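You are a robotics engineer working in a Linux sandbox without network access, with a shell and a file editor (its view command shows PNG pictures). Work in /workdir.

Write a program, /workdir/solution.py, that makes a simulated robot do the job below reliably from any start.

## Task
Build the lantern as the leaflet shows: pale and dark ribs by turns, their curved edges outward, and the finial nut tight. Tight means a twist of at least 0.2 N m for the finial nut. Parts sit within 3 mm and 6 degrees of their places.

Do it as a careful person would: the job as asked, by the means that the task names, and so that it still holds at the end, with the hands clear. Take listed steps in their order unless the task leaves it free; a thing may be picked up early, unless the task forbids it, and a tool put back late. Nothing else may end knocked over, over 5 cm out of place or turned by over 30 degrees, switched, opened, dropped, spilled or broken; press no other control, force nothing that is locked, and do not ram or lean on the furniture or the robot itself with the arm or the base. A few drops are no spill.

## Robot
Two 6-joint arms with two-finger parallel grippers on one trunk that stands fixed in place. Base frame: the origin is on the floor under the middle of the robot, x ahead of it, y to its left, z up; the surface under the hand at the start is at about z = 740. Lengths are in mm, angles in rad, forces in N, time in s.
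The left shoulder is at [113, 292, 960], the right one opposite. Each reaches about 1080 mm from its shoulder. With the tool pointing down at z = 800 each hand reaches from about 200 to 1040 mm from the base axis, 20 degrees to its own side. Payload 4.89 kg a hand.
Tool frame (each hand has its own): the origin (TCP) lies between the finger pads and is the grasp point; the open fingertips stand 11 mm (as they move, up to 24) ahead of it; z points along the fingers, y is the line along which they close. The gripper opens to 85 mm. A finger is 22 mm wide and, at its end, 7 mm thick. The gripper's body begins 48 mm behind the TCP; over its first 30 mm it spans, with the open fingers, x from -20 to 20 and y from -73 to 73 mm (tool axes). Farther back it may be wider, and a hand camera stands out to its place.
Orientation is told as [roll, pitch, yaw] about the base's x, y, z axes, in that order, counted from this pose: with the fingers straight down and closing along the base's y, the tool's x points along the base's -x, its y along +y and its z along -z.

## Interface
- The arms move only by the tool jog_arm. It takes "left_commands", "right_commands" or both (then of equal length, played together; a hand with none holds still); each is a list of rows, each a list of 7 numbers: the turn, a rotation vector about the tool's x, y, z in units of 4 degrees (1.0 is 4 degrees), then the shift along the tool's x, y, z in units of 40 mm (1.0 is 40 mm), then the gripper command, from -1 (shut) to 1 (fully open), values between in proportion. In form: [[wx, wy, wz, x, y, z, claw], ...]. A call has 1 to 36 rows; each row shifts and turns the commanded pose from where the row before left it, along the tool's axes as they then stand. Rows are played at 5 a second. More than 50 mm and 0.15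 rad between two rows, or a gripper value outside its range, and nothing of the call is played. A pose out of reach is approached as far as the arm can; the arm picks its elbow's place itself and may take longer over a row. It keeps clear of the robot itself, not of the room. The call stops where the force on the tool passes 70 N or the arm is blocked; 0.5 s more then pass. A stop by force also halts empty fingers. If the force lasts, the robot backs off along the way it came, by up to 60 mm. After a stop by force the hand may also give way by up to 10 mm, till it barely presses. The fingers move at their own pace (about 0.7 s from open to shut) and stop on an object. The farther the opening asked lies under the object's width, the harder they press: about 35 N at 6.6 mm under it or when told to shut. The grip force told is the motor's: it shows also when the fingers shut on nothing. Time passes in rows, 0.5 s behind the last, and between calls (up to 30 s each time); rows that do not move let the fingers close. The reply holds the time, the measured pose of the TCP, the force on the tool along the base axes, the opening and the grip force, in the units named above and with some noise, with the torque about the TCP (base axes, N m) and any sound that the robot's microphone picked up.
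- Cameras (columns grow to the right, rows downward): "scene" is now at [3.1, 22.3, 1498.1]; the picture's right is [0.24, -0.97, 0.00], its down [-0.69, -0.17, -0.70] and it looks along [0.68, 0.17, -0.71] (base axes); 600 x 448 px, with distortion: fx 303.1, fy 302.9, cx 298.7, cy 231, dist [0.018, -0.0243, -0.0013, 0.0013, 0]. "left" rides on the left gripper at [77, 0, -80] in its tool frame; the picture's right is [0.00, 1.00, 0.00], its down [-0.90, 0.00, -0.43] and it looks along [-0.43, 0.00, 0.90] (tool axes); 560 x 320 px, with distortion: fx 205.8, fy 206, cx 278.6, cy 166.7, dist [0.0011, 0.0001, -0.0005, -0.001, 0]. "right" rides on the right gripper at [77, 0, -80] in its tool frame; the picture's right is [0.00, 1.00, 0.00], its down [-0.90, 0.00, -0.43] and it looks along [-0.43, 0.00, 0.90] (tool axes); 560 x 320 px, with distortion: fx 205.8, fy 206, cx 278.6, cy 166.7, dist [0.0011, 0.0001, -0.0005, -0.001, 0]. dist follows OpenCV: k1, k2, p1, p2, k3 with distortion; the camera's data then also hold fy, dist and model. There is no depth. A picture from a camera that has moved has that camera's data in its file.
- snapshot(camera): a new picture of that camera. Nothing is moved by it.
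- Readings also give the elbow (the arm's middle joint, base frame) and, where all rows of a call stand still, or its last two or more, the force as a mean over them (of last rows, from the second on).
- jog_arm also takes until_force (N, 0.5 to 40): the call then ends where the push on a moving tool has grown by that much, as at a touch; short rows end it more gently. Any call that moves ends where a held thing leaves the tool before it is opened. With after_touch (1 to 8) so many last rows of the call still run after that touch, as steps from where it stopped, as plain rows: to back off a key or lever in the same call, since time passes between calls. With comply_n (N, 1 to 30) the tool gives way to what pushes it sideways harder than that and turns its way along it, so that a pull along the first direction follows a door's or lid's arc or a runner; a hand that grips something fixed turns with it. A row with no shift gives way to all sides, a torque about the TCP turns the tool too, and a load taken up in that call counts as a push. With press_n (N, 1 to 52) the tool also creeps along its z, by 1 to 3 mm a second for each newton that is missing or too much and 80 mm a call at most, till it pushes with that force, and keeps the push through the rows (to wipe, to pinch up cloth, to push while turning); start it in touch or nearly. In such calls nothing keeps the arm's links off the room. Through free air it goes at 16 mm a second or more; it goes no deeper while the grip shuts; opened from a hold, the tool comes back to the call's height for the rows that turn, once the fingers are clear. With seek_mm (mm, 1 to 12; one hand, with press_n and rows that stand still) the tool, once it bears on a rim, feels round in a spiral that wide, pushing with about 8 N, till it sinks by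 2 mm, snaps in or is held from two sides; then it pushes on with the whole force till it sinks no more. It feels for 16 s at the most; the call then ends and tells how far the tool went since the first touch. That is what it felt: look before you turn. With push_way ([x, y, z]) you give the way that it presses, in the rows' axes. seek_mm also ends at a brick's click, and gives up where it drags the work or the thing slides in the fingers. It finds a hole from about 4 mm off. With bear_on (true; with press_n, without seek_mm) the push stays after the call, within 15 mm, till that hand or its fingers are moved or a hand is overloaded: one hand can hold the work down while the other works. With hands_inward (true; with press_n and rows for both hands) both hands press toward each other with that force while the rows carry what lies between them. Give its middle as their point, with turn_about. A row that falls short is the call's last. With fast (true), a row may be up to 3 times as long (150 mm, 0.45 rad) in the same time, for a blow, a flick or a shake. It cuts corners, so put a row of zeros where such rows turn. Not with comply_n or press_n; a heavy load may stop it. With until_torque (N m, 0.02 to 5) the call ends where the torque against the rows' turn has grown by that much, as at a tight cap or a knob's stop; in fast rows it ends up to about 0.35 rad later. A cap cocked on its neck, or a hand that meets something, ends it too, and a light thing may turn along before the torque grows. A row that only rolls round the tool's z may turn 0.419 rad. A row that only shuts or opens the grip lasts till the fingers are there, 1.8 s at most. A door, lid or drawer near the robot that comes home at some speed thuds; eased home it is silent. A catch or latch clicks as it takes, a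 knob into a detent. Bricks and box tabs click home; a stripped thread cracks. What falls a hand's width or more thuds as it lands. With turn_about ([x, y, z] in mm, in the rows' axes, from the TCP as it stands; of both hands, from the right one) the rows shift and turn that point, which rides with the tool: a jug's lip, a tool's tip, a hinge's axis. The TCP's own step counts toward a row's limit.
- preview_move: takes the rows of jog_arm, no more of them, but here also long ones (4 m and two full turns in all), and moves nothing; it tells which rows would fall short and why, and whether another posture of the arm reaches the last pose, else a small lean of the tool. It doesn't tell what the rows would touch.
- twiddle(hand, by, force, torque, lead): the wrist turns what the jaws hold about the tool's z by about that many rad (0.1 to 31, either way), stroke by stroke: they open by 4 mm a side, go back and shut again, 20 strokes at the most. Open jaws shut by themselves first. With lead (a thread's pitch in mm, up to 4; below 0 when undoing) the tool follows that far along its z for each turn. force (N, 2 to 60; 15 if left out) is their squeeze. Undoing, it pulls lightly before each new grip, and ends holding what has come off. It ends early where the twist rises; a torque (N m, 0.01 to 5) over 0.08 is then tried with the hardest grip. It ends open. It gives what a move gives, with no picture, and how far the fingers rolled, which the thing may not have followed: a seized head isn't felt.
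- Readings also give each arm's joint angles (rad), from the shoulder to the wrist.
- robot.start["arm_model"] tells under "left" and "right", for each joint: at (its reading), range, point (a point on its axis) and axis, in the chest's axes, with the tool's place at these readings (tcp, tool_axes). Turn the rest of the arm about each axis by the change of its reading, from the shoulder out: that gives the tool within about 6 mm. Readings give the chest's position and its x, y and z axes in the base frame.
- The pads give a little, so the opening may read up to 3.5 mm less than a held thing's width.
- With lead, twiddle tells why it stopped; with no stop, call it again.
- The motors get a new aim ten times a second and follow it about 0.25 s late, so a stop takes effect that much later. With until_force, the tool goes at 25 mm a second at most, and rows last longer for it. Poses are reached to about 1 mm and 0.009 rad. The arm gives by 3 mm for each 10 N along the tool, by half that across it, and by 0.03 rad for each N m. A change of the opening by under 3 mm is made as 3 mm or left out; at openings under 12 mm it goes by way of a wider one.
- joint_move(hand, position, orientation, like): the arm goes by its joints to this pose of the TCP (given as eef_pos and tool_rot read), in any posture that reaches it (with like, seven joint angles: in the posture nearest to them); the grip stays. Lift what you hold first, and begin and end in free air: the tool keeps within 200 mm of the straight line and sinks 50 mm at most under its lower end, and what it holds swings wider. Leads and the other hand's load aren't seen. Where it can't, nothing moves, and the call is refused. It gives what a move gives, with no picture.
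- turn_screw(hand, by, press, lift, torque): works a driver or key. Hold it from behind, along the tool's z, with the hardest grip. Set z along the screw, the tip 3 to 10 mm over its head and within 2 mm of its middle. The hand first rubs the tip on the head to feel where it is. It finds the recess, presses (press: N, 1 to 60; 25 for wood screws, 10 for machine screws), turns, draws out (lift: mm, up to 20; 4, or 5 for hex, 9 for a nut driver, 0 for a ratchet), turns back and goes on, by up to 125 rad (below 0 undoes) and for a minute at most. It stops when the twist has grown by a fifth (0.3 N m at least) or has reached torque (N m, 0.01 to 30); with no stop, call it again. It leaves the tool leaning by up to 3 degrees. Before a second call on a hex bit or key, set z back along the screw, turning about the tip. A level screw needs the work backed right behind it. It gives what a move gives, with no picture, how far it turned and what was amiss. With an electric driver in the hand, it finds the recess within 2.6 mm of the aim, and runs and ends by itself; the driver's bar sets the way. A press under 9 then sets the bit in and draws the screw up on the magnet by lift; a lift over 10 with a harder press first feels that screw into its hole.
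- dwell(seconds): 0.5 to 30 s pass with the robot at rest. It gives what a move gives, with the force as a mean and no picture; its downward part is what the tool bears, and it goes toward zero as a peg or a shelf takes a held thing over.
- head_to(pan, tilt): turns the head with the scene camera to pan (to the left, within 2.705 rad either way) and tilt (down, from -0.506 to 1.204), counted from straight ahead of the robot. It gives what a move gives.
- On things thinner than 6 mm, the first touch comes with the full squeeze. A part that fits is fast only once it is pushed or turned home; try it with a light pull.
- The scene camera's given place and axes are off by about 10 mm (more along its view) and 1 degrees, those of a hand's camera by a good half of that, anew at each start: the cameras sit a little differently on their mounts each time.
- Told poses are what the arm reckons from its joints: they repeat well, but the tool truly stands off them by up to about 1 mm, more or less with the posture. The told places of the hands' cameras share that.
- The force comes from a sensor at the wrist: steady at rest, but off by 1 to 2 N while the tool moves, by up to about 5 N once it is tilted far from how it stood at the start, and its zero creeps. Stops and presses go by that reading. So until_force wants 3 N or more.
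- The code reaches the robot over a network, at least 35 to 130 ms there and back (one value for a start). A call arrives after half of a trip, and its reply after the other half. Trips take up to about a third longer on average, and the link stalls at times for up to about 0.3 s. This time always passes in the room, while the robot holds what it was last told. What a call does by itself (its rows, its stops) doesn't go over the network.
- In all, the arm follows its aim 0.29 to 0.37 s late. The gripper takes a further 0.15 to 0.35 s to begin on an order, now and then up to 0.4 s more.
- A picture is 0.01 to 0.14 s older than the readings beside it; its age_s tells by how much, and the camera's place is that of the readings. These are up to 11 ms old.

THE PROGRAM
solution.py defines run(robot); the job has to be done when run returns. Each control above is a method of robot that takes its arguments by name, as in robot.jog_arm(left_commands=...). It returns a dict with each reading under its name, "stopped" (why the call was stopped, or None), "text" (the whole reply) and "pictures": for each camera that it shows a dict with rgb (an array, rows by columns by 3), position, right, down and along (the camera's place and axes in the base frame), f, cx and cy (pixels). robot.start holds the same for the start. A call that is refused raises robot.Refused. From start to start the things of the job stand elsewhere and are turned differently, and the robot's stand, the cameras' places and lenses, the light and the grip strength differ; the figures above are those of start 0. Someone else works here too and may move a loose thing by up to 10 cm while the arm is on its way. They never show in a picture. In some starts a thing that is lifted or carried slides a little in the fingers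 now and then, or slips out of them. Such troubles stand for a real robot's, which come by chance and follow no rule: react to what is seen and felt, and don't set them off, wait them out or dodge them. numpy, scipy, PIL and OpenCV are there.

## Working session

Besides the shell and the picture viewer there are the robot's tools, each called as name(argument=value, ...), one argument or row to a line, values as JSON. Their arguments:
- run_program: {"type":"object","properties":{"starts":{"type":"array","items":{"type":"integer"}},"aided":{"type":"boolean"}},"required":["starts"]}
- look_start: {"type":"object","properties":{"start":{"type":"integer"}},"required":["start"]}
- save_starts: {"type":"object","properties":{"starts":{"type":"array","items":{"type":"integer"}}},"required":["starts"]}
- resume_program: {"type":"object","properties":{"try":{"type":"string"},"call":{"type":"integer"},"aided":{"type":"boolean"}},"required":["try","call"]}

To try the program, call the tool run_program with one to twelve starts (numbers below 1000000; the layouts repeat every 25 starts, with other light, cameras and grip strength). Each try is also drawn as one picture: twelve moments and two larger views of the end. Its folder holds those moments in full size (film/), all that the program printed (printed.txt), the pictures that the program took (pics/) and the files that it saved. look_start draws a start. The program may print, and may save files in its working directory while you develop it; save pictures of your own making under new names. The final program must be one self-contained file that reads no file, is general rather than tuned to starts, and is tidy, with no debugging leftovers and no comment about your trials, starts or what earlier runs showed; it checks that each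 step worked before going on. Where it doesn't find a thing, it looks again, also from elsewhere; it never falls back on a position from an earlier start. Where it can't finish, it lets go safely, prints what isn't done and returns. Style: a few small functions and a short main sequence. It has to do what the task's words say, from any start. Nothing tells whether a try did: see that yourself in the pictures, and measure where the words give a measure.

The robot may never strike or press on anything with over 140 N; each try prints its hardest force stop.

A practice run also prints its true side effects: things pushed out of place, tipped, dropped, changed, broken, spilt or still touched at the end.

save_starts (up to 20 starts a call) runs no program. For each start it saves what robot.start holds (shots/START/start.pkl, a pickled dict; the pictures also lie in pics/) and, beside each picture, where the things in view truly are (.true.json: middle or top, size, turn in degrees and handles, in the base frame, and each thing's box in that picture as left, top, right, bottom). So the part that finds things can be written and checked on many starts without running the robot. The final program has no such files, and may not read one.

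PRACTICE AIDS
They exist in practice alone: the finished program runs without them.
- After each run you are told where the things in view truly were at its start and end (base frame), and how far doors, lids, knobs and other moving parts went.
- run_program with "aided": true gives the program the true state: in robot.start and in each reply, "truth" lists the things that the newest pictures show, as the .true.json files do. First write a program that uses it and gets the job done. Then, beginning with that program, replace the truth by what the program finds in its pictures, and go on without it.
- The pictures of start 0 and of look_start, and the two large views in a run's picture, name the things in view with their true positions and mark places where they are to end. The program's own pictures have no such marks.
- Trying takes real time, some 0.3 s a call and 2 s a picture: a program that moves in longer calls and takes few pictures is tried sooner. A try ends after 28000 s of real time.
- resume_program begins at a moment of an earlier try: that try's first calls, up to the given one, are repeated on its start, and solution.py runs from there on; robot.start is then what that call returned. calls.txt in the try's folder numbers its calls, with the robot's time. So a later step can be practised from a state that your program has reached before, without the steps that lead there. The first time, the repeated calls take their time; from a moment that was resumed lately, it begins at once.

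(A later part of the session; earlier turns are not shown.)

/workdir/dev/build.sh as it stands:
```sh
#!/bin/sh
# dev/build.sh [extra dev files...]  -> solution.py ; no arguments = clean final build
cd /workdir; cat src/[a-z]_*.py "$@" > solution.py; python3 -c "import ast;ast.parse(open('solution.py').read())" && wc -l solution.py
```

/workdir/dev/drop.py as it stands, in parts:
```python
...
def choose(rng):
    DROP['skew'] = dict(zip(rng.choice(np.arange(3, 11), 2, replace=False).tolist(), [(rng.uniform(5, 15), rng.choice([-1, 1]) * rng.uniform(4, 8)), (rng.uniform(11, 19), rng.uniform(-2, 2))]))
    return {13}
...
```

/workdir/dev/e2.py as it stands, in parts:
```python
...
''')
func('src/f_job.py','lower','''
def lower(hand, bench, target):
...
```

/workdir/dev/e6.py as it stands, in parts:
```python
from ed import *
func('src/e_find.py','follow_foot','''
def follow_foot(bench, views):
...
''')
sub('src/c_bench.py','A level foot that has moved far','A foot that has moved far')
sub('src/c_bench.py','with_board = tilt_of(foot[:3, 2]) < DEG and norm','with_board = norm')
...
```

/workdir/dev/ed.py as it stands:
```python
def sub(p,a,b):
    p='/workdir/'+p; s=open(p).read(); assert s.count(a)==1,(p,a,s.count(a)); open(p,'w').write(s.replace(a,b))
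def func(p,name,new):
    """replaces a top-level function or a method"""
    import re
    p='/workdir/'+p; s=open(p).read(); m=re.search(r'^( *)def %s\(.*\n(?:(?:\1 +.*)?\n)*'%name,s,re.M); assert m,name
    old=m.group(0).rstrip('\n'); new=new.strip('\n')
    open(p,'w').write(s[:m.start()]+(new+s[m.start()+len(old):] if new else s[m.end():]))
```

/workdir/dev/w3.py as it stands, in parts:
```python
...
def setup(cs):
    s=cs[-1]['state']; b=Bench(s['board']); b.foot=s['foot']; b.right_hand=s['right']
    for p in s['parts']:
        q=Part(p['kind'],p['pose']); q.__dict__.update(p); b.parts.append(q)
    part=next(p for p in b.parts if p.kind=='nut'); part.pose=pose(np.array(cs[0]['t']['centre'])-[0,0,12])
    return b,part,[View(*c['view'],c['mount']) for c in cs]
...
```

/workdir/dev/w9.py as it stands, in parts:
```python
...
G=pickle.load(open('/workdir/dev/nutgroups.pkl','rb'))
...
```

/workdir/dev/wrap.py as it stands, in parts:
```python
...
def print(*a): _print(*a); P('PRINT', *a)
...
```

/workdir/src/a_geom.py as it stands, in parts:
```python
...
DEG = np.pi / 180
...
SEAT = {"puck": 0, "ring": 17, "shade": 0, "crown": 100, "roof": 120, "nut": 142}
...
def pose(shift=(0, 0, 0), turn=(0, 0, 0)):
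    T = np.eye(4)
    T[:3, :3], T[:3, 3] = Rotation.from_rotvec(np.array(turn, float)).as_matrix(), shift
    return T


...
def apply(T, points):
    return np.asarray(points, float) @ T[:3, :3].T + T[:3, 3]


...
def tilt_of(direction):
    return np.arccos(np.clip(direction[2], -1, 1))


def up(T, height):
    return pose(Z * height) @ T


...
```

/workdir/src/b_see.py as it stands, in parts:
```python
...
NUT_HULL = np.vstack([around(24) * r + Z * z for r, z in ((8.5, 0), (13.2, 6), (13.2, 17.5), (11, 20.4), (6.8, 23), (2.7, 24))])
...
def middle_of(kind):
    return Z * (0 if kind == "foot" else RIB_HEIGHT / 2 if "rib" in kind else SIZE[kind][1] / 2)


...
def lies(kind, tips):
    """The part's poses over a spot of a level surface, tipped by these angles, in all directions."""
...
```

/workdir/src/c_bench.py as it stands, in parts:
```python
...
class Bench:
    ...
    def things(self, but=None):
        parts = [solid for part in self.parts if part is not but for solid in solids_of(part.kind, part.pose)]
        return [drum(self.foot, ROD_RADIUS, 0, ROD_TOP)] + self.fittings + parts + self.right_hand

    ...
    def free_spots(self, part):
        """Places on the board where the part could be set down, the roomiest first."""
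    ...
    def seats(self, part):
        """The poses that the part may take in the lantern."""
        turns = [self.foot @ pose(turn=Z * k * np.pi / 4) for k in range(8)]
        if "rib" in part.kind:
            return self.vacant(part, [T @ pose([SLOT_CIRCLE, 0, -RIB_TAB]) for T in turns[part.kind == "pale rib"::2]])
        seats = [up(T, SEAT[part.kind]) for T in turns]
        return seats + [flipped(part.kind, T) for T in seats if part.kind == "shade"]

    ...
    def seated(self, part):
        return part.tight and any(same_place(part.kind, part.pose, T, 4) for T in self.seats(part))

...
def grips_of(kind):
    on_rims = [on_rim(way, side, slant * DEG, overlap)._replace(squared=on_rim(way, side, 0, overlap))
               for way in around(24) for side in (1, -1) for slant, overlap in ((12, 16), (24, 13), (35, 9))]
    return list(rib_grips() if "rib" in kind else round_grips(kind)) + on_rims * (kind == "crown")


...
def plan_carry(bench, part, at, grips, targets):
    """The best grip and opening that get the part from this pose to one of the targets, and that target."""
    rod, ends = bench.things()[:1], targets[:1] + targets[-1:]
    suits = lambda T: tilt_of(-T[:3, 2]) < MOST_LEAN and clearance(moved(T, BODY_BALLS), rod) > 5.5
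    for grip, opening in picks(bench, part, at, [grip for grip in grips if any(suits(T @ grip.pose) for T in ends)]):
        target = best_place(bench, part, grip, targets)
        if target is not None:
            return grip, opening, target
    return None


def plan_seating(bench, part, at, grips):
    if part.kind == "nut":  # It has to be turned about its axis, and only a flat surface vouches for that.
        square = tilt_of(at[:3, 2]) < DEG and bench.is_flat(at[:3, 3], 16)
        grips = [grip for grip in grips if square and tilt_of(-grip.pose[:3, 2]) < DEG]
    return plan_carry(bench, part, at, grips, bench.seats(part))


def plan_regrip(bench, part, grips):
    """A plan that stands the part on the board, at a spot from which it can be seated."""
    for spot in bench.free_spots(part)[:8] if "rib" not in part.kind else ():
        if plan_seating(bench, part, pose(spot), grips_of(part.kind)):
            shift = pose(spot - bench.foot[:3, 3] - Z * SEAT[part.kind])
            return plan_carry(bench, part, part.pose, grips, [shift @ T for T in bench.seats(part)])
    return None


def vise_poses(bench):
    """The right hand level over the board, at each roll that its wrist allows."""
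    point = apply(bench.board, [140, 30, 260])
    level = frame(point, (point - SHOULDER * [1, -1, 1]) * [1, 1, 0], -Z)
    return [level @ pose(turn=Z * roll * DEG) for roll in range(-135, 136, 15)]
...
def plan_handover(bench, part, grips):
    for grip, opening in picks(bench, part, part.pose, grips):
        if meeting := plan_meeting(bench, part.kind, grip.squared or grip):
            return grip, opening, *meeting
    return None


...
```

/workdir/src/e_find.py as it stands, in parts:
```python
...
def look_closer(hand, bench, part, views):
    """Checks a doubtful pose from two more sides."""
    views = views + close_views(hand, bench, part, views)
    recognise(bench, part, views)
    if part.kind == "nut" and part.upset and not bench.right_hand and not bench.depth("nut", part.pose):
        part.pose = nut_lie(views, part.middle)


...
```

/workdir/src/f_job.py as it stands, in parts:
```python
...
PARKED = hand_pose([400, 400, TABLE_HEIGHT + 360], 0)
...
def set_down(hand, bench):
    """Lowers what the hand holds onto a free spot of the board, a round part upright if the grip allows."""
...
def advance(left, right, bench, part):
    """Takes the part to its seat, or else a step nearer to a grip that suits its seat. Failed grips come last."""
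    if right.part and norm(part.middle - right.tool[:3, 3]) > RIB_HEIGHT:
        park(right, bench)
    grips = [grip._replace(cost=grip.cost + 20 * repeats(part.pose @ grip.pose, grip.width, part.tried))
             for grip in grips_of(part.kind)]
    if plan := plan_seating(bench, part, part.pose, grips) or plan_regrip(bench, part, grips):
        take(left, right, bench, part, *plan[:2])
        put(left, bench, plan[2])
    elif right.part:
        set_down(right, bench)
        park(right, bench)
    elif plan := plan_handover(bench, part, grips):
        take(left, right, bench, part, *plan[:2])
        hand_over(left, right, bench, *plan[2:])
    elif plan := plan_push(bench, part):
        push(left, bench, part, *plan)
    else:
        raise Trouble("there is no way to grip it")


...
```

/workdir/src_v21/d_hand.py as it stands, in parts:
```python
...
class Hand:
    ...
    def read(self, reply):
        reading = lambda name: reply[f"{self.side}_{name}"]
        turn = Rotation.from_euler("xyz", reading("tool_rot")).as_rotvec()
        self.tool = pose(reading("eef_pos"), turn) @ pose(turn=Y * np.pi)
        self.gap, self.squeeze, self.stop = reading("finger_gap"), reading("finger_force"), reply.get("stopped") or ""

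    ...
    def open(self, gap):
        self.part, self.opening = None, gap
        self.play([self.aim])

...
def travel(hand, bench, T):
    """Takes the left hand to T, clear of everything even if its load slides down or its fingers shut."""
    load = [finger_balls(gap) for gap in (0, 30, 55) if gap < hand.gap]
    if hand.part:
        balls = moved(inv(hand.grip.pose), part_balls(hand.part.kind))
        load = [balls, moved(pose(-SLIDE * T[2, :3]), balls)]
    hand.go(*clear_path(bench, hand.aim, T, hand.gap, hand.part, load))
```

```bash
cd /workdir && cat src/b_see.py; cat dev/wrap.py
```

```text
# ---------------------------------------------------------------- what the parts look like

# Colours as red, green and blue over those of the wooden work surface.
WOOD, PALE, BROWN, BURNT = (1, 1, 1), (1.05, 1.08, 1.05), (.56, .46, .43), (.4, .35, .33)
GREY, WHITE, CREAM, DUSK = (.37, .42, .53), (1.16, 1.32, 1.65), (1.25, 1.37, 1.55), (.5, .52, .5)
GREEN, BRASS, PINK, BLACK = (.33, .53, .66), (.95, .85, .42), (.97, .88, .88), (.12, .11, .1)
GILT, YELLOW, ORANGE, BIRCH = (.85, .85, .72), (1.12, 1.24, 1.25), (1.25, 1.05, .4), (1.3, 1.36, 1.33)
SIDE_LIGHT = np.array([.6, .55, .47])
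CHANNELS = np.array([[1 / 3, 1 / 3, 1 / 3], [-2, 2, 0], [0, -2, 2]])
SMOOTH, RIDGE, GROOVE = (1, 1, -1e4), (1, 2, -1e4), (2, 2, -1e4)

# The range of each part's brightness, and of its green and blue tints at unit brightness.
TINTS = {"puck": ((.1, .05, .15), (.75, .36, .75)), "ring": ((.6, .08, 0), (2, .3, .6)),
         "shade": ((.15, .025, -.3), (2, .22, .2)), "roof": ((.15, .45, .05), (1, 1.2, .6)),
         "crown": ((.5, -.14, -.2), (2, .09, .06)), "foot": ((.5, -.14, -.3), (2, .2, .1)),
         "nut": ((.3, -.4, -1.5), (2, .12, -.55)), "wood": ((.35, -.2, -.35), (2, .1, .12)),
         "pale rib": ((.3, -.16, -.35), (2, .17, .12)), "dark rib": ((.1, -.8, -.5), (.7, -.16, .25))}


def edges(points, along, normals, colours, seen_with):
    """Rows of a model: a point, the edge's way, the faces to its left and right and their colours.

    The edge is seen with so many of these faces toward the eye, at least and at most, and from above a height.
    """
    columns = [points, along, *normals, *colours, seen_with]
    return np.hstack([np.broadcast_to(c, (len(points), np.shape(c)[-1])) for c in columns])


def turned(*profile):
    """The edges of a turned part, from (radius, height, colour from here on), going up its outside."""
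    corners = np.array([p[:2] for p in profile], float)
    ways = unit(np.diff(corners, axis=0))
    rows = []
    for i, (across, rise) in enumerate(ways):
        (r, z), colour = corners[i], profile[i][2]
        if i:
            out, (across0, rise0) = around(int(8 + r)), ways[i - 1]
            bend = across0 * rise - rise0 * across
            rule = GROOVE if bend < 0 else SMOOTH if 0 < bend < 0.45 else RIDGE
            rows.append(edges(out * r + Z * z, np.cross(Z, out), (out * rise - Z * across, out * rise0 - Z * across0),
                              (colour, profile[i - 1][2]), rule))
        count = int(np.ceil(norm(corners[i + 1] - corners[i]) / 6)) if rise else 0
        for share in (np.arange(count) + 0.5) / max(count, 1):
            r, z = corners[i] * (1 - share) + corners[i + 1] * share
            rows.append(edges(around(40) * r + Z * z, around(40) * across + Z * rise,
                              [around(40, side) * rise - Z * across for side in (-0.5, 0.5)], (colour, colour), SMOOTH))
    return np.vstack(rows)


def outline(corners, face, inside, outside, wall=False):
    """The edges of a polygon that runs anticlockwise on a face; with wall, the face ends there."""
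    rows = []
    for a, b in zip(corners, np.roll(corners, -1, 0)):
        count, way = int(np.ceil(norm(b - a) / 7)), unit(b - a)
        points = a + np.outer(np.arange(count) + 0.5, b - a) / count
        rows.append(edges(points, way, (face, np.cross(way, face) if wall else face), (inside, outside), RIDGE))
    return np.vstack(rows)


def slots(height, face):
    slot = np.array([[-1, -1, 0], [1, -1, 0], [1, 1, 0], [-1, 1, 0]]) * [8.6, 3.4 * face[2], 0] + [SLOT_CIRCLE, 0, height]
    return np.vstack([outline(apply(pose(turn=Z * k * np.pi / 4), slot), face, BLACK, PALE) for k in range(8)])


def crown_model():
    body = turned((0, 0, BLACK), (4, 0, PALE), (66, 0, BURNT), (66, DISC_HEIGHT, PALE), (BOSS_RADIUS, DISC_HEIGHT, PINK),
                  (BOSS_RADIUS, 20, PINK), (4, 20, BLACK), (0, 20))
    body[body[:, 2] > DISC_HEIGHT, 20] = 0
    return np.vstack([body, slots(DISC_HEIGHT, Z), slots(0, -Z)])


def rib_model(colour):
    belly = [(21 - 10 * s * s, 65 + 50 * s) for s in np.linspace(-1, 1, 15)]
    shape = [(-8, 0), (8, 0), (8, RIB_TAB), *belly, (8, RIB_SHOULDER), (8, RIB_HEIGHT), (-8, RIB_HEIGHT),
             (-8, RIB_SHOULDER), (-14, RIB_SHOULDER), (-14, RIB_TAB), (-8, RIB_TAB)]
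    holes = [around(4)[:, :2] * r * 1.4 + (RIB_HOLE + Z * k * HOLE_PITCH)[::2] for k, r in zip(range(-2, 3), (2, 3, 4, 3, 2))]
    rows = []
    for side in (-1, 1):
        on_face = lambda flat: np.insert(np.array(flat, float)[::-side], 1, 3 * side, axis=1)
        rows.append(outline(on_face(shape), Y * side, colour, BURNT, wall=True))
        rows += [outline(on_face(hole), Y * side, BLACK, colour) for hole in holes]
    return np.vstack(rows)


MODELS = {
    "foot": np.vstack([turned((0, -20, BURNT), (66, -20, BURNT), (66, 0, PALE), (ROD_RADIUS, 0, BRASS),
                              (ROD_RADIUS, ROD_TOP, BRASS), (0, ROD_TOP)), slots(0, Z)]),
    "puck": turned((0, 0, BLACK), (4, 0, GREY), (25.5, 0, GREY), (25.5, 17, GREY), (11, 17, GILT), (8, 17, GREY),
                   (4, 17, BLACK), (0, 17)),
    "ring": turned((0, 0, BURNT), (4, 0, WHITE), (21, 0, WHITE), (21, 12, WHITE), (16.7, 12, YELLOW), (12.5, 12, WHITE),
                   (4, 12, BURNT), (0, 12)),
    "shade": turned((0, 0, DUSK), (26.5, 0, CREAM), (29.5, 0, CREAM), (29.5, 98, CREAM), (26.5, 98, DUSK), (0, 98)),
    "roof": turned((0, 0, BLACK), (4, 0, GREEN), (29, 0, GREEN), (29, 7, GREEN), (9, 22, GREEN), (4, 22, BLACK), (0, 22)),
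    "nut": turned((0, 5.5, ORANGE), (13, 5.5, ORANGE), (13, 16.5, BRASS), (10.8, 20.6, BRASS), (6.8, 23.3, BRASS),
                  (2.7, 24.7, BRASS), (0, 25)),
    "crown": crown_model(), "pale rib": rib_model(BIRCH), "dark rib": rib_model(BROWN)}
NUT_HULL = np.vstack([around(24) * r + Z * z for r, z in ((8.5, 0), (13.2, 6), (13.2, 17.5), (11, 20.4), (6.8, 23), (2.7, 24))])


@lru_cache(None)
def features(kind):
    """The pieces of a model that all have to show. A rib has holes, two long edges and two ends."""
    model = MODELS[kind]
    if "rib" not in kind:
        return [model]
    across, along = np.abs(model[:, :3] - RIB_HOLE).T[::2]
    piece = np.select([along > 49.9, across < 7, model[:, 0] < 0], [0, 1, 2], 3)
    return [model[piece == k] for k in range(4)]


# ---------------------------------------------------------------- pictures

class View:
    """A picture of the hand's camera, its colours counted against the wood in it."""

    def __init__(self, picture, tool, gap, mount):
        self.told = pose(picture["position"])
        self.told[:3, :3] = np.transpose([picture["right"], picture["down"], picture["along"]])
        self.mount, self.lens = mount, picture
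        rgb = picture["rgb"].astype(np.float32)
        red, green, blue = rgb.transpose(2, 0, 1)
        wood = rgb[(green > 0.72 * red) & (blue < 0.88 * green) & (blue > 0.45 * red) & (red > np.median(red))]
        self.colour = (rgb / np.median(wood if len(wood) else rgb[0], axis=0) @ CHANNELS.T).astype(np.float32)
        self.fingers, self.blurs = finger_solids(tool, gap), {}
        self.ignore()

    @property
    def eye(self):
        return self.told @ self.mount

    def project(self, points):
        q, lens = apply(inv(self.eye), points), self.lens
        x, y = (np.clip(q[..., i] / np.maximum(q[..., 2], 1), -2, 2) for i in (0, 1))
        k1, k2, p1, p2 = lens["dist"][:4]
        r2 = x * x + y * y
        grow = 1 + r2 * (k1 + k2 * r2) + 2 * p1 * y + 2 * p2 * x
        return np.stack([(x * grow + p2 * r2) * lens["f"] + lens["cx"], (y * grow + p1 * r2) * lens["fy"] + lens["cy"]], -1)

    def ignore(self, solids=()):
        """From now on, leaves out the pixels that show the fingers or these solids."""
        self.free = np.ones(self.colour.shape[:2], np.uint8)
        for solid in [*self.fingers, *solids]:
            corners = np.rint(self.project(corners_of(solid, 1.2))).astype(np.int32)
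            cv2.fillConvexPoly(self.free, cv2.convexHull(corners), 0)

    def shows(self, pixels):
        return lookup(self.free, pixels) > 0

    def coloured(self, kind):
        """The pixels that have the colour of this kind of part."""
        colour = self.blurred(1)
        return cv2.inRange(np.dstack([colour[..., 0], colour[..., 1:] / np.maximum(colour[..., :1], 0.25)]), *TINTS[kind])

    def blurred(self, step):
        if step not in self.blurs:
            self.blurs[step] = cv2.GaussianBlur(self.colour, (0, 0), 0.5 * step + 0.2)
        return self.blurs[step]


def lookup(image, pixels):
    """The image's values at any array of pixel places; zero outside it."""
    flat = pixels.reshape(-1, 2).astype(np.float32)
    padded = np.resize(flat, (len(flat) // 1024 + 1, 1024, 2))
    values = cv2.remap(image, padded, None, cv2.INTER_LINEAR).reshape(-1, *image.shape[2:])
    return values[:len(flat)].reshape(pixels.shape[:-1] + image.shape[2:])


# ---------------------------------------------------------------- fitting a model's edges to pictures

def match(view, model, poses, step, reach=4):
    """Seeks each visible edge point of the model at each pose along its normal, in steps of so many pixels.

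    Gives for each: the pose's number, the point and the normal in the part's frame, how far off the edge
    was found (mm), a weight for that, how well the edge shows in place (0 to 1) and how well it should.
    """
    R, origin = poses[:, :3, :3], poses[:, :3, 3]
    eye = np.einsum("hji,hj->hi", R, view.eye[:3, 3] - origin)
    left, right = (eye @ n.T > (n * model[:, :3]).sum(1) for n in (model[:, 6:9], model[:, 9:12]))
    count = left.astype(np.int8) + right
    k, i = np.nonzero((count >= model[:, 18]) & (count <= model[:, 19]) & (eye[:, 2:] > model[:, 20]))
    world = lambda local: np.einsum("nij,nj->ni", R[k], local) + origin[k]
    pixel = view.project(world(model[i, :3]))
    shown = view.shows(pixel)
    k, i, pixel = k[shown], i[shown], pixel[shown]
    row = model[i]
    point, ray = row[:, :3], row[:, :3] - eye[k]
    across = np.cross(row[:, 3:6], unit(ray))
    normal = unit(across + 1e-9)
    way = view.project(world(point + normal)) - pixel
    lit = lambda n, colour: colour * (SIDE_LIGHT + (1 - SIDE_LIGHT) * (R[k, 2] * n).sum(1, keepdims=True))
    contrast = (np.where(left[k, i, None], lit(row[:, 6:9], row[:, 12:15]), WOOD)
                - np.where(right[k, i, None], lit(row[:, 9:12], row[:, 15:18]), WOOD)) @ CHANNELS.T
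    contrast[:, 0] -= np.clip(contrast[:, 0], -0.15, 0.15)
    size = norm(contrast) + 0.05
    places = np.arange(-reach - 1, reach + 2) * step
    colours = lookup(view.blurred(step), pixel[:, None] + unit(way + 1e-9)[:, None] * places[:, None])
    profile = np.einsum("nsc,nc->ns", colours, contrast / size[:, None] ** 2)
    rise = profile[:, 2:] - profile[:, :-2]
    strength = np.clip(rise / (0.2 * min(step, 2)), 0, 1)
    best = np.argmax(np.sqrt(np.clip(rise, 0, 1)) / (1 + (np.arange(-reach, reach + 1) / (1.5 * reach)) ** 2), 1)
    n, middle = np.arange(len(k)), np.clip(best, 1, 2 * reach - 1)
    a, b, c = (rise[n, middle + d] for d in (-1, 0, 1))
    off = middle - reach + np.clip((c - a) / np.maximum(2 * (2 * b - a - c), 1e-6), -1, 1)
    due = norm(across) * np.minimum(size / 0.5, 1)
    weight = due * strength[n, best] / (1 + (off / 2) ** 2) * (norm(way) / step) ** 2
    return k, point, normal, off * step / (norm(way) + 1e-6), weight, strength[:, reach] / (1 + (off / 2) ** 2), due


def sums(k, count, values):
    return sparse.csr_matrix((np.ones(len(k)), (k, np.arange(len(k)))), (count, len(k))) @ values


def fit(kind, views, starts, steps=(2, 2, 1, 1, 1), slack=(30, 30, 30, 0.5, 0.5, 0.5), thin=1, axes=np.eye(3)):
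    """Draws each start pose onto the edges in the views; slack is how far it may well shift and turn on the axes."""
    poses, centre = np.array(starts, float).reshape(-1, 4, 4), middle_of(kind)
    scaled = np.kron(np.eye(2), axes) / slack
    stiff, gone = scaled @ scaled.T, np.zeros((len(poses), 6))
    for step in steps:
        k, point, normal, off, weight = map(np.concatenate, list(zip(*(match(v, MODELS[kind][::thin], poses, step)
                                                                       for v in views)))[:5])
        rows = np.c_[normal, np.cross(point - centre, normal), off]
        total = sums(k, len(poses), ((weight[:, None] * rows[:, :6])[:, :, None] * rows[:, None]).reshape(-1, 42))
        total = total.reshape(-1, 6, 7)
        change = np.linalg.solve(total[..., :6] + stiff, (total[..., 6] - gone @ stiff)[..., None])[..., 0]
        move = np.tile(np.eye(4), (len(poses), 1, 1))
        move[:, :3, :3] = Rotation.from_rotvec(change[:, 3:]).as_matrix()
        move[:, :3, 3] = centre + change[:, :3] - move[:, :3, :3] @ centre
        poses, gone = poses @ move, gone + change
    return poses


def inner_points(kind):
    if "rib" in kind:
        return block([-7, 10], [0], [30, 52, 78, 100])[:, :3]
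    if kind == "shade":
        return np.outer([15, 30, 50, 68, 83], Z)
    radius, height = {"puck": (18, 8), "ring": (15, 6), "roof": (20, 7), "nut": (5, 14)}.get(kind, (30, 2))
    return around(6) * radius + Z * height


def tinted(kind, views, points):
    """The share of each group of points at which the views show the part's colour."""
    total = count = 0
    for view in views:
        pixels = view.project(points)
        total = total + (lookup(view.coloured(kind) * view.free, pixels) > 0).sum(-1)
        count = count + view.shows(pixels).sum(-1)
    return (total + 0.7) / (count + 1)


def edge_share(model, views, poses, step=1, thin=1):
    """The share of the model's edges that the views show at each pose; rather low if few of them are in sight."""
    k, *_, shown, due = map(np.concatenate, zip(*(match(view, model[::thin], poses, step, 2) for view in views)))
    doubt = (8 + 2 * len(views)) / thin
    return (sums(k, len(poses), shown * due) + 0.2 * doubt) / (sums(k, len(poses), due) + doubt)


def likeness(kind, views, poses, step=1, thin=1):
    """How well the views show the part at each pose, by its edges and its colour."""
    poses = np.reshape(poses, (-1, 4, 4))
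    shares = [edge_share(piece, views, poses, step, thin) for piece in features(kind)]
    inside = np.einsum("hij,pj->hpi", poses[:, :3, :3], inner_points(kind)) + poses[:, None, :3, 3]
    return np.prod(shares, 0) ** (1 / len(shares)) * np.minimum(0.3 + tinted(kind, views, inside), 1)


def middle_of(kind):
    return Z * (0 if kind == "foot" else RIB_HEIGHT / 2 if "rib" in kind else SIZE[kind][1] / 2)


def calibrate(views, foot):
    """Fits the foot's pose and the camera's true place on its mount, which all views share."""
    mount = views[0].mount
    stiff = np.diag(1 / np.square([50, 50, 50, 1e-4, 1e-4, 1, 10, 10, 10, 0.02, 0.02, 0.02]))
    for step in (3, 3, 2, 2, 2, 1, 1, 1, 1):
        A, b = stiff.copy(), np.zeros(12)
        for view in views:
            _, point, normal, off, weight, *_ = match(view, MODELS["foot"], foot[None], step)
            to_eye = inv(view.eye) @ foot
            seen, facing = apply(to_eye, point), normal @ to_eye[:3, :3].T
            rows = np.c_[normal, np.cross(point, normal), -facing, -np.cross(seen, facing)]
            A, b = A + rows.T * weight @ rows, b + rows.T * weight @ off
        change = np.linalg.solve(A, b)
        foot = foot @ pose(change[:3], Z * change[5])
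        mount[:] = mount @ pose(change[6:9], change[9:])
        for view in views:
            view.ignore()
    return foot


# ---------------------------------------------------------------- searching for a part

def busy(views, points):
    """How much of an edge the views show near each point."""
    total = count = 0
    for view in views:
        slope = np.sqrt(np.square(np.gradient(view.blurred(1), axis=(0, 1))).sum((0, 3)))
        pixels = view.project(points)
        near = cv2.GaussianBlur(np.clip(slope / 0.04 - 0.7, 0, 1) * view.free, (0, 0), 3)
        total, count = total + np.sqrt(lookup(near, pixels)), count + view.shows(pixels)
    return total / (count + 0.5)


def lies(kind, tips):
    """The part's poses over a spot of a level surface, tipped by these angles, in all directions."""
    spins = {"foot": (0, 15, 30), "crown": (0, 15, 30)}.get(kind, (0, 90, 180, 270) if "rib" in kind else (0,))
    poses = []
    for tip in tips:
        count = max(1, round(np.sin(tip * DEG) * (16 if "rib" in kind or kind == "shade" else 8)))
        for turn in np.arange(count) * 2 * np.pi / count:
            for spin in spins:
                T = pose(turn=Z * turn) @ pose(turn=X * tip * DEG) @ pose(turn=Z * spin * DEG) @ pose(-middle_of(kind))
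                poses.append(pose(-Z * apply(T, MODELS[kind][:, :3])[:, 2].min()) @ T)
    return np.array(poses)


def flipped(kind, T):
    return T @ pose(2 * middle_of(kind), X * np.pi)


def doubles(kind, T):
    """T and the poses in which the part would look much the same."""
    if "rib" in kind:
        return [T] + [T @ pose(RIB_HOLE, axis * np.pi) @ pose(-RIB_HOLE) for axis in (X, Y, Z)]
    if kind == "crown":
        return [T, T @ pose(Z * DISC_HEIGHT, X * np.pi)]
    return [T] if kind in ("shade", "nut") else [T, flipped(kind, T)]


def flat_ribs(view, spots):
    """Poses of a rib that lies near these spots, wherever the view shows a row of five dark dots."""
    (yy, xy), (_, xx) = map(np.gradient, np.gradient(view.blurred(3)[..., 0]))
    dots = cv2.dilate(np.maximum(xx + yy - np.hypot(xx - yy, 2 * xy), 0) ** 0.1 * view.free, np.ones((3, 3)))
    places = (spots[:, None] + block(*2 * [np.arange(-9, 10, 3)], [0, BOARD_HEIGHT])[:, :3]).reshape(-1, 3)
    places, ways = places[np.argsort(-lookup(dots, view.project(places)))[:1500]], around(90)[:45]
    rows = lookup(dots, view.project(places[:, None, None] + ways[:, None] * np.c_[-2:3] * HOLE_PITCH)).prod(2)
    best = zip(*np.unravel_index(np.argsort(-rows, axis=None)[:12], rows.shape))
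    return [T for at, way in best
            for T in doubles("rib", frame(places[at] - 3 * Z, ways[way], np.cross(Z, ways[way])) @ pose(-RIB_HOLE))]


def search(kind, views, spots, tips, tries, hints=()):
    """The likeliest poses of a part that rests near these spots or hinted poses, best first, and their likeness."""
    turns = lies(kind, tips)
    sharp = MODELS[kind][MODELS[kind][:, 19] == 2, :3]
    marks = np.array([apply(T, sharp[np.linspace(0, len(sharp) - 1, 13).astype(int)]) for T in turns])
    inside = np.array([apply(T, inner_points(kind)) for T in turns])
    promise = busy(views, spots[:, None, None] + marks).mean(2) * (0.1 + tinted(kind, views, spots[:, None, None] + inside))
    at, way = np.unravel_index(np.argsort(-promise, axis=None)[:tries], promise.shape)
    poses = turns[way]
    poses[:, :3, 3] += spots[at]
    thin = 7 if len(MODELS[kind]) > 500 else 3
    poses = np.concatenate([fit(kind, views, batch, (3, 3, 2), (20, 20, 20, 0.1, 0.1, 0.1), thin)
                            for batch in np.array_split(poses, len(poses) // 500 + 1)])
    poses = [*fit(kind, views, [*poses[np.argsort(-likeness(kind, views, poses, 2, thin))[:40]], *hints]), *hints]
    score = likeness(kind, views, poses)
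    return np.array(poses)[np.argsort(-score)], np.sort(score)[::-1]


def levelled(kind, T):
    """The nearest pose in which the part would rest on a level surface."""
    axis = T[:3, np.argmax(np.abs(T[2, :3]))] if "rib" in kind else T[:3, 2]
    if tilt_of(np.abs(axis)) > 45 * DEG:
        axis = unit(Z - axis * axis[2])
    middle = apply(T, middle_of(kind))
    return pose(middle, np.cross(axis * np.sign(axis[2]), Z)) @ pose(-middle) @ T


def refine(kind, views, T):
    """The pose near T that the views show best, and its likeness; a level pose is favoured."""
    free = fit(kind, views, T)[0]
    level = levelled(kind, free)
    level = fit(kind, views, level, (1, 1, 1), (9, 9, 9, 1e-5, 1e-5, 0.05), axes=level[:3, :3].T)[0]
    free_score, level_score = likeness(kind, views, [free, level])
    return (level, level_score) if level_score > free_score - (0.08 if kind == "nut" else 0.025) else (free, free_score)


def nut_lie(views, middle):
    """How the nut lies round its middle. It looks like a ball, but for the finer shape of its outline and its dark hole."""
    poses = np.array([pose(middle, Z * yaw) @ pose(turn=Y * tip) @ pose(-middle_of("nut"))
                      for tip in np.radians([0, *range(36, 157, 12), 180])
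                      for yaw in np.linspace(0, 2 * np.pi, int(1 + 30 * np.sin(tip)), endpoint=False)])
    hulls = np.array([apply(T, NUT_HULL) for T in poses])
    ways, radii, misfit = around(24)[:, :2], np.arange(0, 18, 0.25), 0.1 * (poses[:, 2, 2] < 0.9)
    for view in views:
        sight = view.eye[:3, 3] - middle
        scale = view.lens["f"] / norm(sight)
        brightness, _, blue = lookup(view.colour, view.project(middle) + ways[:, None] * radii[:, None] * scale).T
        rim = ways.T * ((blue < -0.5 * np.maximum(brightness, 0.25)) * radii[:, None]).max(0)
        off = (ways @ rim).max(1) - (view.project(hulls) @ ways.T).max(1) / scale
        hole = lookup(cv2.erode(view.colour[..., 0], None), view.project(poses[:, :3, 3])) / np.median(brightness[radii == 8])
        facing = np.clip(-3 * poses[:, :3, 2] @ unit(sight) - 0.6, 0, 1)
        misfit += 2 * norm(np.fft.rfft(off / len(ways))[:, 2:]) ** 2 + 3 * facing * np.clip(hole - 0.5, -0.3, 0.3)
    return poses[np.argmin(misfit)]


# ================================================================ dev only
import pickle, time, traceback
np.set_printoptions(suppress=True, precision=1, linewidth=200)
CALLS, OUT = [], []
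def P(*a): OUT.append(' '.join(map(str, a)))
class Proxy:
    def __init__(s, robot):
        s.robot, s.start, s.Refused = robot, robot.start, robot.Refused
        s.last = robot.start; s.truth = {}
    def __getattr__(s, name):
        def call(**k):
            k = s.meddle(name, k) if hasattr(type(s), 'meddle') else k
            try: r = getattr(s.robot, name)(**k)
            except s.Refused as e:
                CALLS.append((name, k, str(e))); P('  REFUSED', name, e); raise
            if hasattr(type(s), 'after'): s.after(r)
            q = dict(r)
            q['pictures'] = {c: {**p, 'rgb': cv2.imencode('.png', p['rgb'])[1]} for c, p in (r.get('pictures') or {}).items()}
            CALLS.append((name, k, q))
            if 't' not in r: P('    #%d snap' % len(CALLS)); return r
            s.last = r
            if r['t'] > 1800: raise RuntimeError('dev time cap')
            side = 'right' if 'right_commands' in k else 'left'
            notes = [l for l in r['text'].split('\n') if not l.startswith(('t:', 'left_', 'right_', 'chest', 'head', 'left joints allow', 'right joints allow', 'taken'))]
            P('    #%d t=%.0f %s %s' % (len(CALLS), r['t'], name[:4], side[0]), len(k.get(side + '_commands', [])), {a: b for a, b in k.items() if a in ('until_force', 'press_n', 'by')} or '',
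              np.array(r[side + '_eef_pos']), 'F', np.array(r[side + '_contact_force']), 'gap', r[side + '_finger_gap'], '|'.join(n[:95] for n in notes))
            return r
        return call
def describe(T): return '%s tilt %.1f x %.0f' % (T[:3, 3], tilt_of(T[:3, 2]) / DEG, np.arctan2(T[1, 0], T[0, 0]) / DEG)
def versus(part):
    truth = next((q.get('truth') for n, k, q in CALLS[::-1] if n == 'snapshot'), None)
    c = apply(part.pose, middle_of(part.kind) + X * 3.5 * ('rib' in part.kind))
    near = [t for t in truth or [] if part.kind in t['name']]
    if not near: return ''
    t = min(near, key=lambda t: norm(c - t['centre']))
    return 'ERR %s true tilt %s yaw %s' % (c - t['centre'], t['tilt'], t['yaw'])
def traced(name, show):
    f = globals()[name]
    def g(*a, **k):
        t0 = time.process_time()
        if show is None: P(name, *[x.kind for x in a if isinstance(x, Part)]); return f(*a, **k)
        r = f(*a, **k); P('  %s (%.1fs)' % (name, time.process_time() - t0), show(r, *a)); return r
    globals()[name] = g
for n in ('mount', 'find', 'take', 'put', 'lower', 'hand_over', 'park', 'recover', 'set_down', 'tighten', 'unscrew', 'push', 'gauge'): traced(n, None)
for n in ('recognise', 'seek_out'): traced(n, lambda r, bench, part, *a: '%s %.2f %s %s' % (part.kind, r, describe(part.pose), versus(part)))
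traced('shift_of', lambda r, bench, part, v: '%s %.1f edges %.2f %s' % (part.kind, r, edge_share(MODELS[part.kind], v, part.pose[None])[0], versus(part)))
traced('look_closer', lambda r, hand, bench, part, v: '%s %s %s' % (part.kind, describe(part.pose), versus(part)))
traced('find_foot', lambda r, hand: '%s mount %s %s' % (describe(r[0]), hand.mount[:3, 3], turn_of(hand.mount) / DEG))
traced('follow_foot', lambda r, bench, v: '%s board %s' % (describe(bench.foot), bench.board[:2, 3]))
traced('look_in_hand', lambda r, hand: '%s %s' % (describe(hand.part.pose), versus(hand.part)))
for n in ('plan_seating', 'plan_regrip', 'plan_handover'):
    traced(n, lambda r, bench, part, *a: r and 'lean %.0f width %.0f open %.0f at %s' % (tilt_of(-r[0].pose[:3, 2]) / DEG, r[0].width, r[1], describe(part.pose @ r[0].pose)))
traced('plan_push', lambda r, *a: r and '%s to %s' % (describe(r[0]), r[1][:3, 3]))
traced('clear_path', lambda r, *a: ' '.join(str(T[:3, 3].round()) for T in r))
EXTRA = {'state': {}}
_init, _look = Bench.__init__, Hand.look
def init(s, board): _init(s, board); EXTRA['bench'] = s
def look(s):
    v = _look(s); b = EXTRA.get('bench')
    if s.side == 'left': EXTRA['mount'] = s.mount
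    if b: EXTRA['state'][len(CALLS)] = dict(board=b.board, foot=b.foot, parts=[dict(p.__dict__) for p in b.parts], right=b.right_hand, grip=s.part and tuple(s.grip))
    return v
Bench.__init__, Hand.look = init, look
_run, _print = run, print
def print(*a): _print(*a); P('PRINT', *a)
def run(robot):
    proxy = Proxy(robot)
    try: _run(proxy)
    except Exception: print(traceback.format_exc()[-700:])
    finally:
        if 'bench' in EXTRA: EXTRA['clutter'] = EXTRA.pop('bench').to_clutter.astype(np.float16)
        pickle.dump((robot.start, CALLS, EXTRA), open('log.pkl', 'wb')); open('out.txt', 'w').write('\n'.join(OUT))
        _print('t', proxy.last['t'], 'calls', len(CALLS))
```

```bash
cd /workdir && cp -r src src_v22 && cat dev/ed.py && cat dev/drop.py && cat dev/w17.py && cat dev/u1.py && cat dev/show.sh
```

```text
def sub(p,a,b):
    p='/workdir/'+p; s=open(p).read(); assert s.count(a)==1,(p,a,s.count(a)); open(p,'w').write(s.replace(a,b))
def func(p,name,new):
    """replaces a top-level function or a method"""
    import re
    p='/workdir/'+p; s=open(p).read(); m=re.search(r'^( *)def %s\(.*\n(?:(?:\1 +.*)?\n)*'%name,s,re.M); assert m,name
    old=m.group(0).rstrip('\n'); new=new.strip('\n')
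    open(p,'w').write(s[:m.start()]+(new+s[m.start()+len(old):] if new else s[m.end():]))


# ---- fault injection: lets go of parts while they are carried
DROP = dict(armed=False, done=False, count=0, plan=None, rng=None)
def choose(rng):
    DROP['skew'] = dict(zip(rng.choice(np.arange(3, 11), 2, replace=False).tolist(), [(rng.uniform(5, 15), rng.choice([-1, 1]) * rng.uniform(4, 8)), (rng.uniform(11, 19), rng.uniform(-2, 2))]))
    return {13}
def meddle(s, name, k):
    if DROP['rng'] is None:
        DROP['rng'] = np.random.default_rng(int(abs(sum(s.start['left_eef_pos'])) * 10)); DROP['plan'] = choose(DROP['rng'])
    if DROP['armed'] and name == 'jog_arm' and 'left_commands' in k:
        rows = [list(r) for r in k['left_commands']]; cut = DROP['rng'].integers(0, max(1, len(rows) - 1))
        wide = min(1, 2 * (s.last['left_finger_gap'] + 12) / 85 - 1)
        rows = rows[:cut] + [r[:6] + [wide] for r in rows[cut:cut + 3]] + [[0] * 6 + [wide]] * 2
        DROP.update(armed=False, done=True); P('  INJECT drop at row', cut, 'of', len(k['left_commands']))
        s.robot.jog_arm(left_commands=rows[:36]); return {'left_commands': [[0] * 6 + [-1]]}
    return k
def after(s, r):
    if DROP['done']: DROP['done'] = False; r['stopped'] = 'the held thing left the tool'
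Proxy.meddle, Proxy.after = meddle, after
_put, _mount = put, mount
def mount(*a):
    DROP['now'] = DROP['count'] in DROP['plan']; DROP['count'] += 1
    return _mount(*a)
def put(hand, bench, target):
    DROP['armed'], DROP['now'] = DROP['now'], False
    skew = DROP.get('skew', {}).pop(DROP['count'] - 1, None)
    if skew:
        P('  INJECT skew', skew); hand.grip = hand.grip._replace(pose=up(hand.grip.pose, -skew[0]) @ pose(turn=Y * skew[1] * DEG))
    return _put(hand, bench, target)
exec(open("w9.py").read().rsplit("if __name__",1)[0])
rng=np.random.default_rng(0)
for t,z in ((0,762),(48,765),(60,765),(72,764),(84,764),(96,764),(108,764),(120,764),(132,764),(156,763),(180,762)):
  row=[]
  for k in range(6):
    g=G[rng.integers(len(G))]; b,part,views=setup(g[:1]); b.parts=[p for p in b.parts if p is part or 'rib' in p.kind]; part.tried=[]
    part.pose=pose([*g[0]['t']['centre'][:2],z-rng.uniform(0,1.5)],Z*rng.uniform(0,7))@pose(turn=Y*t*DEG)@pose(-middle_of('nut')); gr=grips_of('nut')
    for f in (lambda:plan_seating(b,part,part.pose,gr),lambda:plan_regrip(b,part,gr),lambda:plan_handover(b,part,gr),lambda:None):
        p=f()
        if p: break
    row.append('none' if not p else '%s %2.0f/%3.0f'%('H' if len(p)==4 else 'R',tilt_of(-(part.pose@p[0].pose)[:3,2])/DEG,tilt_of(-p[0].pose[:3,2])/DEG))
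  print(t,row)
exec(open('/workdir/dev/see.py').read())
def bench_at(r,n):
    s=r.extra['state'][n]; b=Bench(s['board']); b.foot=s['foot']; b.right_hand=s['right']; b.to_clutter=r.extra['clutter'].astype(float)
    for p in s['parts']:
        q=Part(p['kind'],p['pose']); q.__dict__.update(p); b.parts.append(q)
    return b
def tool_at(r,n,side='left'):
    q=r.calls[n-1][2]; return pose(q[side+'_eef_pos'],Rotation.from_euler('xyz',q[side+'_tool_rot']).as_rotvec())@pose(turn=Y*np.pi)
def describe(T): return '%s tilt %.1f x %.0f' % (T[:3, 3], tilt_of(T[:3, 2]) / DEG, np.arctan2(T[1, 0], T[0, 0]) / DEG)
show () {
  awk -v a="#$2 " -v b="#$3 " 'index($0,a){f=1} f{print} index($0,b){exit}' /workdir/runs/$1/out.txt | grep -v -e snap -e clear_path -e follow_foot | sed -e 's/jog_ //; s/stopped in row/STOP/; s/(left hand): the force.*//; s/until_force/uf/; s/  */ /g' | cut -c1-${4:-140}
}
f () { grep -v -e snap -e follow_foot | sed -e 's/jog_ //; s/stopped in row/STOP/; s/(left hand): the force.*//; s/until_force/uf/; s/  */ /g' | cut -c1-${1:-170}; }
```

```bash
cd /workdir/dev && cat > e7.py <<'EOF'
from ed import *
sub('src/c_bench.py', '''    rod, ends = bench.things()[:1], targets[:1] + targets[-1:]
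''', '''    rod, ways_up = bench.things()[:1], {tuple(T[2, :3].round(2)): T for T in targets}.values()
''')
sub('src/c_bench.py', 'for T in ends)]):', 'for T in ways_up)]):')
func('src/c_bench.py', 'plan_regrip', '''
def plan_regrip(bench, part, grips):
    """A plan that stands the part on the board, at a spot from which it can be seated. An overturned nut goes on its side first."""
    for spot in bench.free_spots(part)[:8] if "rib" not in part.kind else ():
        if plan_seating(bench, part, pose(spot), grips_of(part.kind)):
            targets = [pose(spot - bench.foot[:3, 3] - Z * SEAT[part.kind]) @ T for T in bench.seats(part)]
            plan = plan_carry(bench, part, part.pose, grips, targets)
            if not plan and part.kind == "nut" and part.pose[2, 2] < -0.25:
                targets = [pose(spot) @ T @ pose(turn=Z * k * np.pi / 4) for T in lies("nut", [90]) for k in range(8)]
                plan = plan_carry(bench, part, part.pose, grips, targets)
            return plan
    return None
''')
sub('src/f_job.py', '''    elif right.part:
        set_down(right, bench)
''', '''    elif right.part:
        travel(left, bench, PARKED)
        set_down(right, bench)
''')
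sub('src/f_job.py', '    elif plan := plan_handover(bench, part, grips):', '    elif plan := part.kind != "nut" and plan_handover(bench, part, grips):')
sub('src/e_find.py', 'part.upset and not bench.right_hand and not', 'part.upset and not')
EOF
python3 e7.py && cd .. && dev/build.sh dev/wrap.py && cd dev && cat > w18.py <<'EOF'
exec(open("w9.py").read().rsplit("if __name__",1)[0])
import time
rng=np.random.default_rng(0)
for t,z in ((0,762),(48,765),(84,764),(96,764),(108,764),(120,764),(132,764),(156,763),(180,762)):
  row=[]; t0=time.time()
  for k in range(6):
    g=G[rng.integers(len(G))]; b,part,views=setup(g[:1]); b.parts=[p for p in b.parts if p is part or 'rib' in p.kind]; part.tried=[]
    part.pose=pose([*g[0]['t']['centre'][:2],z-rng.uniform(0,1.5)],Z*rng.uniform(0,7))@pose(turn=Y*t*DEG)@pose(-middle_of('nut')); gr=grips_of('nut')
    for f in (lambda:plan_seating(b,part,part.pose,gr),lambda:plan_regrip(b,part,gr),lambda:None):
        p=f()
        if p: break
    row.append('none' if not p else '%2.0f/%2.0f->%3.0f'%(tilt_of(-(part.pose@p[0].pose)[:3,2])/DEG,tilt_of(-(p[2]@p[0].pose)[:3,2])/DEG,tilt_of(p[2][:3,2])/DEG))
  print(t,row,'%.0fs'%(time.time()-t0))
EOF
python3 w18.py
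```

```text
1726 solution.py
0 [' 0/ 0->  0', ' 0/ 0->  0', ' 0/ 0->  0', ' 0/ 0->  0', ' 0/ 0->  0', ' 0/ 0->  0'] 1s
48 [' 2/50->  0', ' 2/50->  0', ' 2/50->  0', ' 2/50->  0', ' 2/50->  0', ' 2/50->  0'] 2s
84 ['34/50->  0', 'none', '34/50->  0', 'none', '34/50->  0', '37/50->  0'] 1s
96 ['none', 'none', '46/50->  0', '46/50->  0', 'none', '46/50->  0'] 1s
108 ['22/40-> 90', '22/40-> 90', '18/ 0-> 90', '22/40-> 90', '22/40-> 90', '22/40-> 90'] 1s
120 ['30/ 0-> 90', '10/40-> 90', '10/40-> 90', '10/40-> 90', '30/ 0-> 90', '10/40-> 90'] 1s
132 [' 2/40-> 90', ' 2/40-> 90', ' 2/40-> 90', 'none', ' 2/40-> 90', ' 2/40-> 90'] 1s
156 ['26/40-> 90', 'none', '26/40-> 90', '36/40-> 90', '26/40-> 90', '26/40-> 90'] 2s
180 ['50/40-> 90', '50/40-> 90', '50/40-> 90', '50/40-> 90', '50/40-> 90', '50/40-> 90'] 2s
```

```bash
cd /workdir/dev && cat > w19.py <<'EOF'
exec(open("w9.py").read().rsplit("if __name__",1)[0])
import time
rng=np.random.default_rng(0)
for t in (48,60,72,84,90,96,108,120):
  row=[]; t0=time.time()
  for k in range(10):
    g=G[rng.integers(len(G))]; b,part,views=setup(g[:1]); b.parts=[p for p in b.parts if p is part or 'rib' in p.kind]; part.tried=[]
    spot=b.free_spots(part)[0]
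    T=pose([*spot[:2],763],Z*rng.uniform(0,7))@pose(turn=Y*t*DEG)@pose(turn=Z*rng.uniform(0,7))@pose(-middle_of('nut')); gr=grips_of('nut')
    part.pose=up(T,spot[2]-apply(T,NUT_HULL)[:,2].min()+rng.uniform(-1,1))
    for f in (lambda:plan_seating(b,part,part.pose,gr),lambda:plan_regrip(b,part,gr),lambda:None):
        p=f()
        if p: break
    row.append('none(%.0f)'%(np.arctan2(part.pose[1,2],part.pose[0,2])/DEG) if not p else '%2.0f/%2.0f>%.0f'%(tilt_of(-(part.pose@p[0].pose)[:3,2])/DEG,tilt_of(-(p[2]@p[0].pose)[:3,2])/DEG,tilt_of(p[2][:3,2])/DEG))
  print(t,' '.join(row),'%.0fs'%(time.time()-t0))
print(spot,b.foot[:3,3])
EOF
python3 w19.py
```

```text
48  2/50>0  7/50>0  2/50>0 12/45>0 16/35>0  4/50>0  4/50>0  8/50>0  5/50>0  8/45>0 1s
60 10/50>0 11/50>0 12/50>0 11/50>0 12/50>0 10/50>0 14/50>0 15/45>0 10/50>0 10/50>0 1s
72 22/50>0 28/50>0 22/50>0 27/50>0 25/50>0 23/50>0 25/50>0 22/50>0 22/50>0 28/50>0 1s
84 34/50>0 none(-66) 34/50>0 34/50>0 35/50>0 none(-135) 34/50>0 none(-125) 34/50>0 none(-109) 3s
90 none(-122) 41/50>0 none(167) none(146) none(-78) 40/50>0 55/35>0 40/50>0 none(-155) 40/50>0 2s
96 none(-92) none(-60) none(-91) none(159) 46/50>0 47/50>0 none(-50) 46/50>0 none(-128) 47/50>0 2s
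108 19/15>90 19/15>90 19/15>90 18/15>90 none(-106) 23/40>90 22/40>90 24/40>90 26/40>90 25/40>90 3s
120 11/40>90 18/40>90 16/40>90 13/40>90 11/40>90 13/40>90 17/40>90 18/40>90 14/40>90 14/40>90 2s
[549.64 221.44 747.92] [727.42 290.33 773.92]
```

```bash
cd /workdir/dev && cat > e8.py <<'EOF'
from ed import *
func('src/c_bench.py', 'plan_regrip', '''
def plan_regrip(bench, part, grips):
    """A plan that stands the part on the board, at a spot from which it can be seated. The nut may go on its side first."""
    for spot in bench.free_spots(part)[:8] if "rib" not in part.kind else ():
        if plan_seating(bench, part, pose(spot), grips_of(part.kind)):
            upright = [pose(spot - bench.foot[:3, 3] - Z * SEAT[part.kind]) @ T for T in bench.seats(part)]
            plan = plan_carry(bench, part, part.pose, grips, upright)
            if plan or part.kind != "nut":
                return plan
            lying = [T for T in pose(spot) @ lies("nut", [90]) if plan_carry(bench, part, T, grips_of("nut"), upright)]
            return plan_carry(bench, part, part.pose, grips, [T @ pose(turn=Z * k * np.pi / 4) for T in lying for k in range(8)])
    return None
''')
EOF
python3 e8.py && cd .. && dev/build.sh dev/wrap.py && cd dev && python3 w19.py && python3 w18.py
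```

```text
1726 solution.py
48  2/50>0  7/50>0  2/50>0 12/45>0 16/35>0  4/50>0  4/50>0  8/50>0  5/50>0  8/45>0 1s
60 10/50>0 11/50>0 12/50>0 11/50>0 12/50>0 10/50>0 14/50>0 15/45>0 10/50>0 10/50>0 1s
72 22/50>0 28/50>0 22/50>0 27/50>0 25/50>0 23/50>0 25/50>0 22/50>0 22/50>0 28/50>0 1s
84 34/50>0  9/15>90 34/50>0 34/50>0 35/50>0 15/ 0>90 34/50>0 14/15>90 34/50>0  8/15>90 8s
90  5/15>90 41/50>0  3/15>90  2/15>90  4/15>90 40/50>0 55/35>0 40/50>0  3/ 0>90 40/50>0 9s
96  8/15>90  6/15>90 15/15>90  8/ 0>90 46/50>0 47/50>0 14/ 0>90 46/50>0 18/ 0>90 47/50>0 10s
108 19/15>90 19/15>90 19/15>90 18/15>90 none(-106) 23/40>90 22/40>90 24/40>90 26/40>90 25/40>90 15s
120 11/40>90 18/40>90 16/40>90 13/40>90 11/40>90 13/40>90 17/40>90 18/40>90 14/40>90 14/40>90 15s
[549.64 221.44 747.92] [727.42 290.33 773.92]
0 [' 0/ 0->  0', ' 0/ 0->  0', ' 0/ 0->  0', ' 0/ 0->  0', ' 0/ 0->  0', ' 0/ 0->  0'] 1s
48 [' 2/50->  0', ' 2/50->  0', ' 2/50->  0', ' 2/50->  0', ' 2/50->  0', ' 2/50->  0'] 2s
84 ['34/50->  0', ' 6/ 0-> 90', '34/50->  0', 'none', '34/50->  0', '37/50->  0'] 4s
96 [' 6/ 0-> 90', ' 6/ 0-> 90', '46/50->  0', '46/50->  0', '16/15-> 90', '46/50->  0'] 5s
108 ['22/40-> 90', '22/40-> 90', '18/ 0-> 90', '22/40-> 90', '22/40-> 90', '22/40-> 90'] 9s
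120 ['30/ 0-> 90', '10/40-> 90', '10/40-> 90', '10/40-> 90', '30/ 0-> 90', '10/40-> 90'] 9s
132 [' 2/40-> 90', ' 2/40-> 90', ' 2/40-> 90', 'none', ' 2/40-> 90', ' 2/40-> 90'] 8s
156 ['26/40-> 90', 'none', '26/40-> 90', '36/40-> 90', '26/40-> 90', '26/40-> 90'] 9s
180 ['50/40-> 90', '50/40-> 90', '50/40-> 90', '50/40-> 90', '50/40-> 90', '50/40-> 90'] 9s
```

```bash
cd /workdir && python3 - <<'EOF'
s=open('dev/drop.py').read()
a=s.index("def choose(rng):"); b=s.index("def meddle")
open('dev/drop_skew.py','w').write(s)
s=s[:a]+"def choose(rng):\n    return {13}\n"+s[b:]
open('dev/drop.py','w').write(s)
EOF
dev/build.sh dev/wrap.py dev/drop.py
```

```text
1755 solution.py
```

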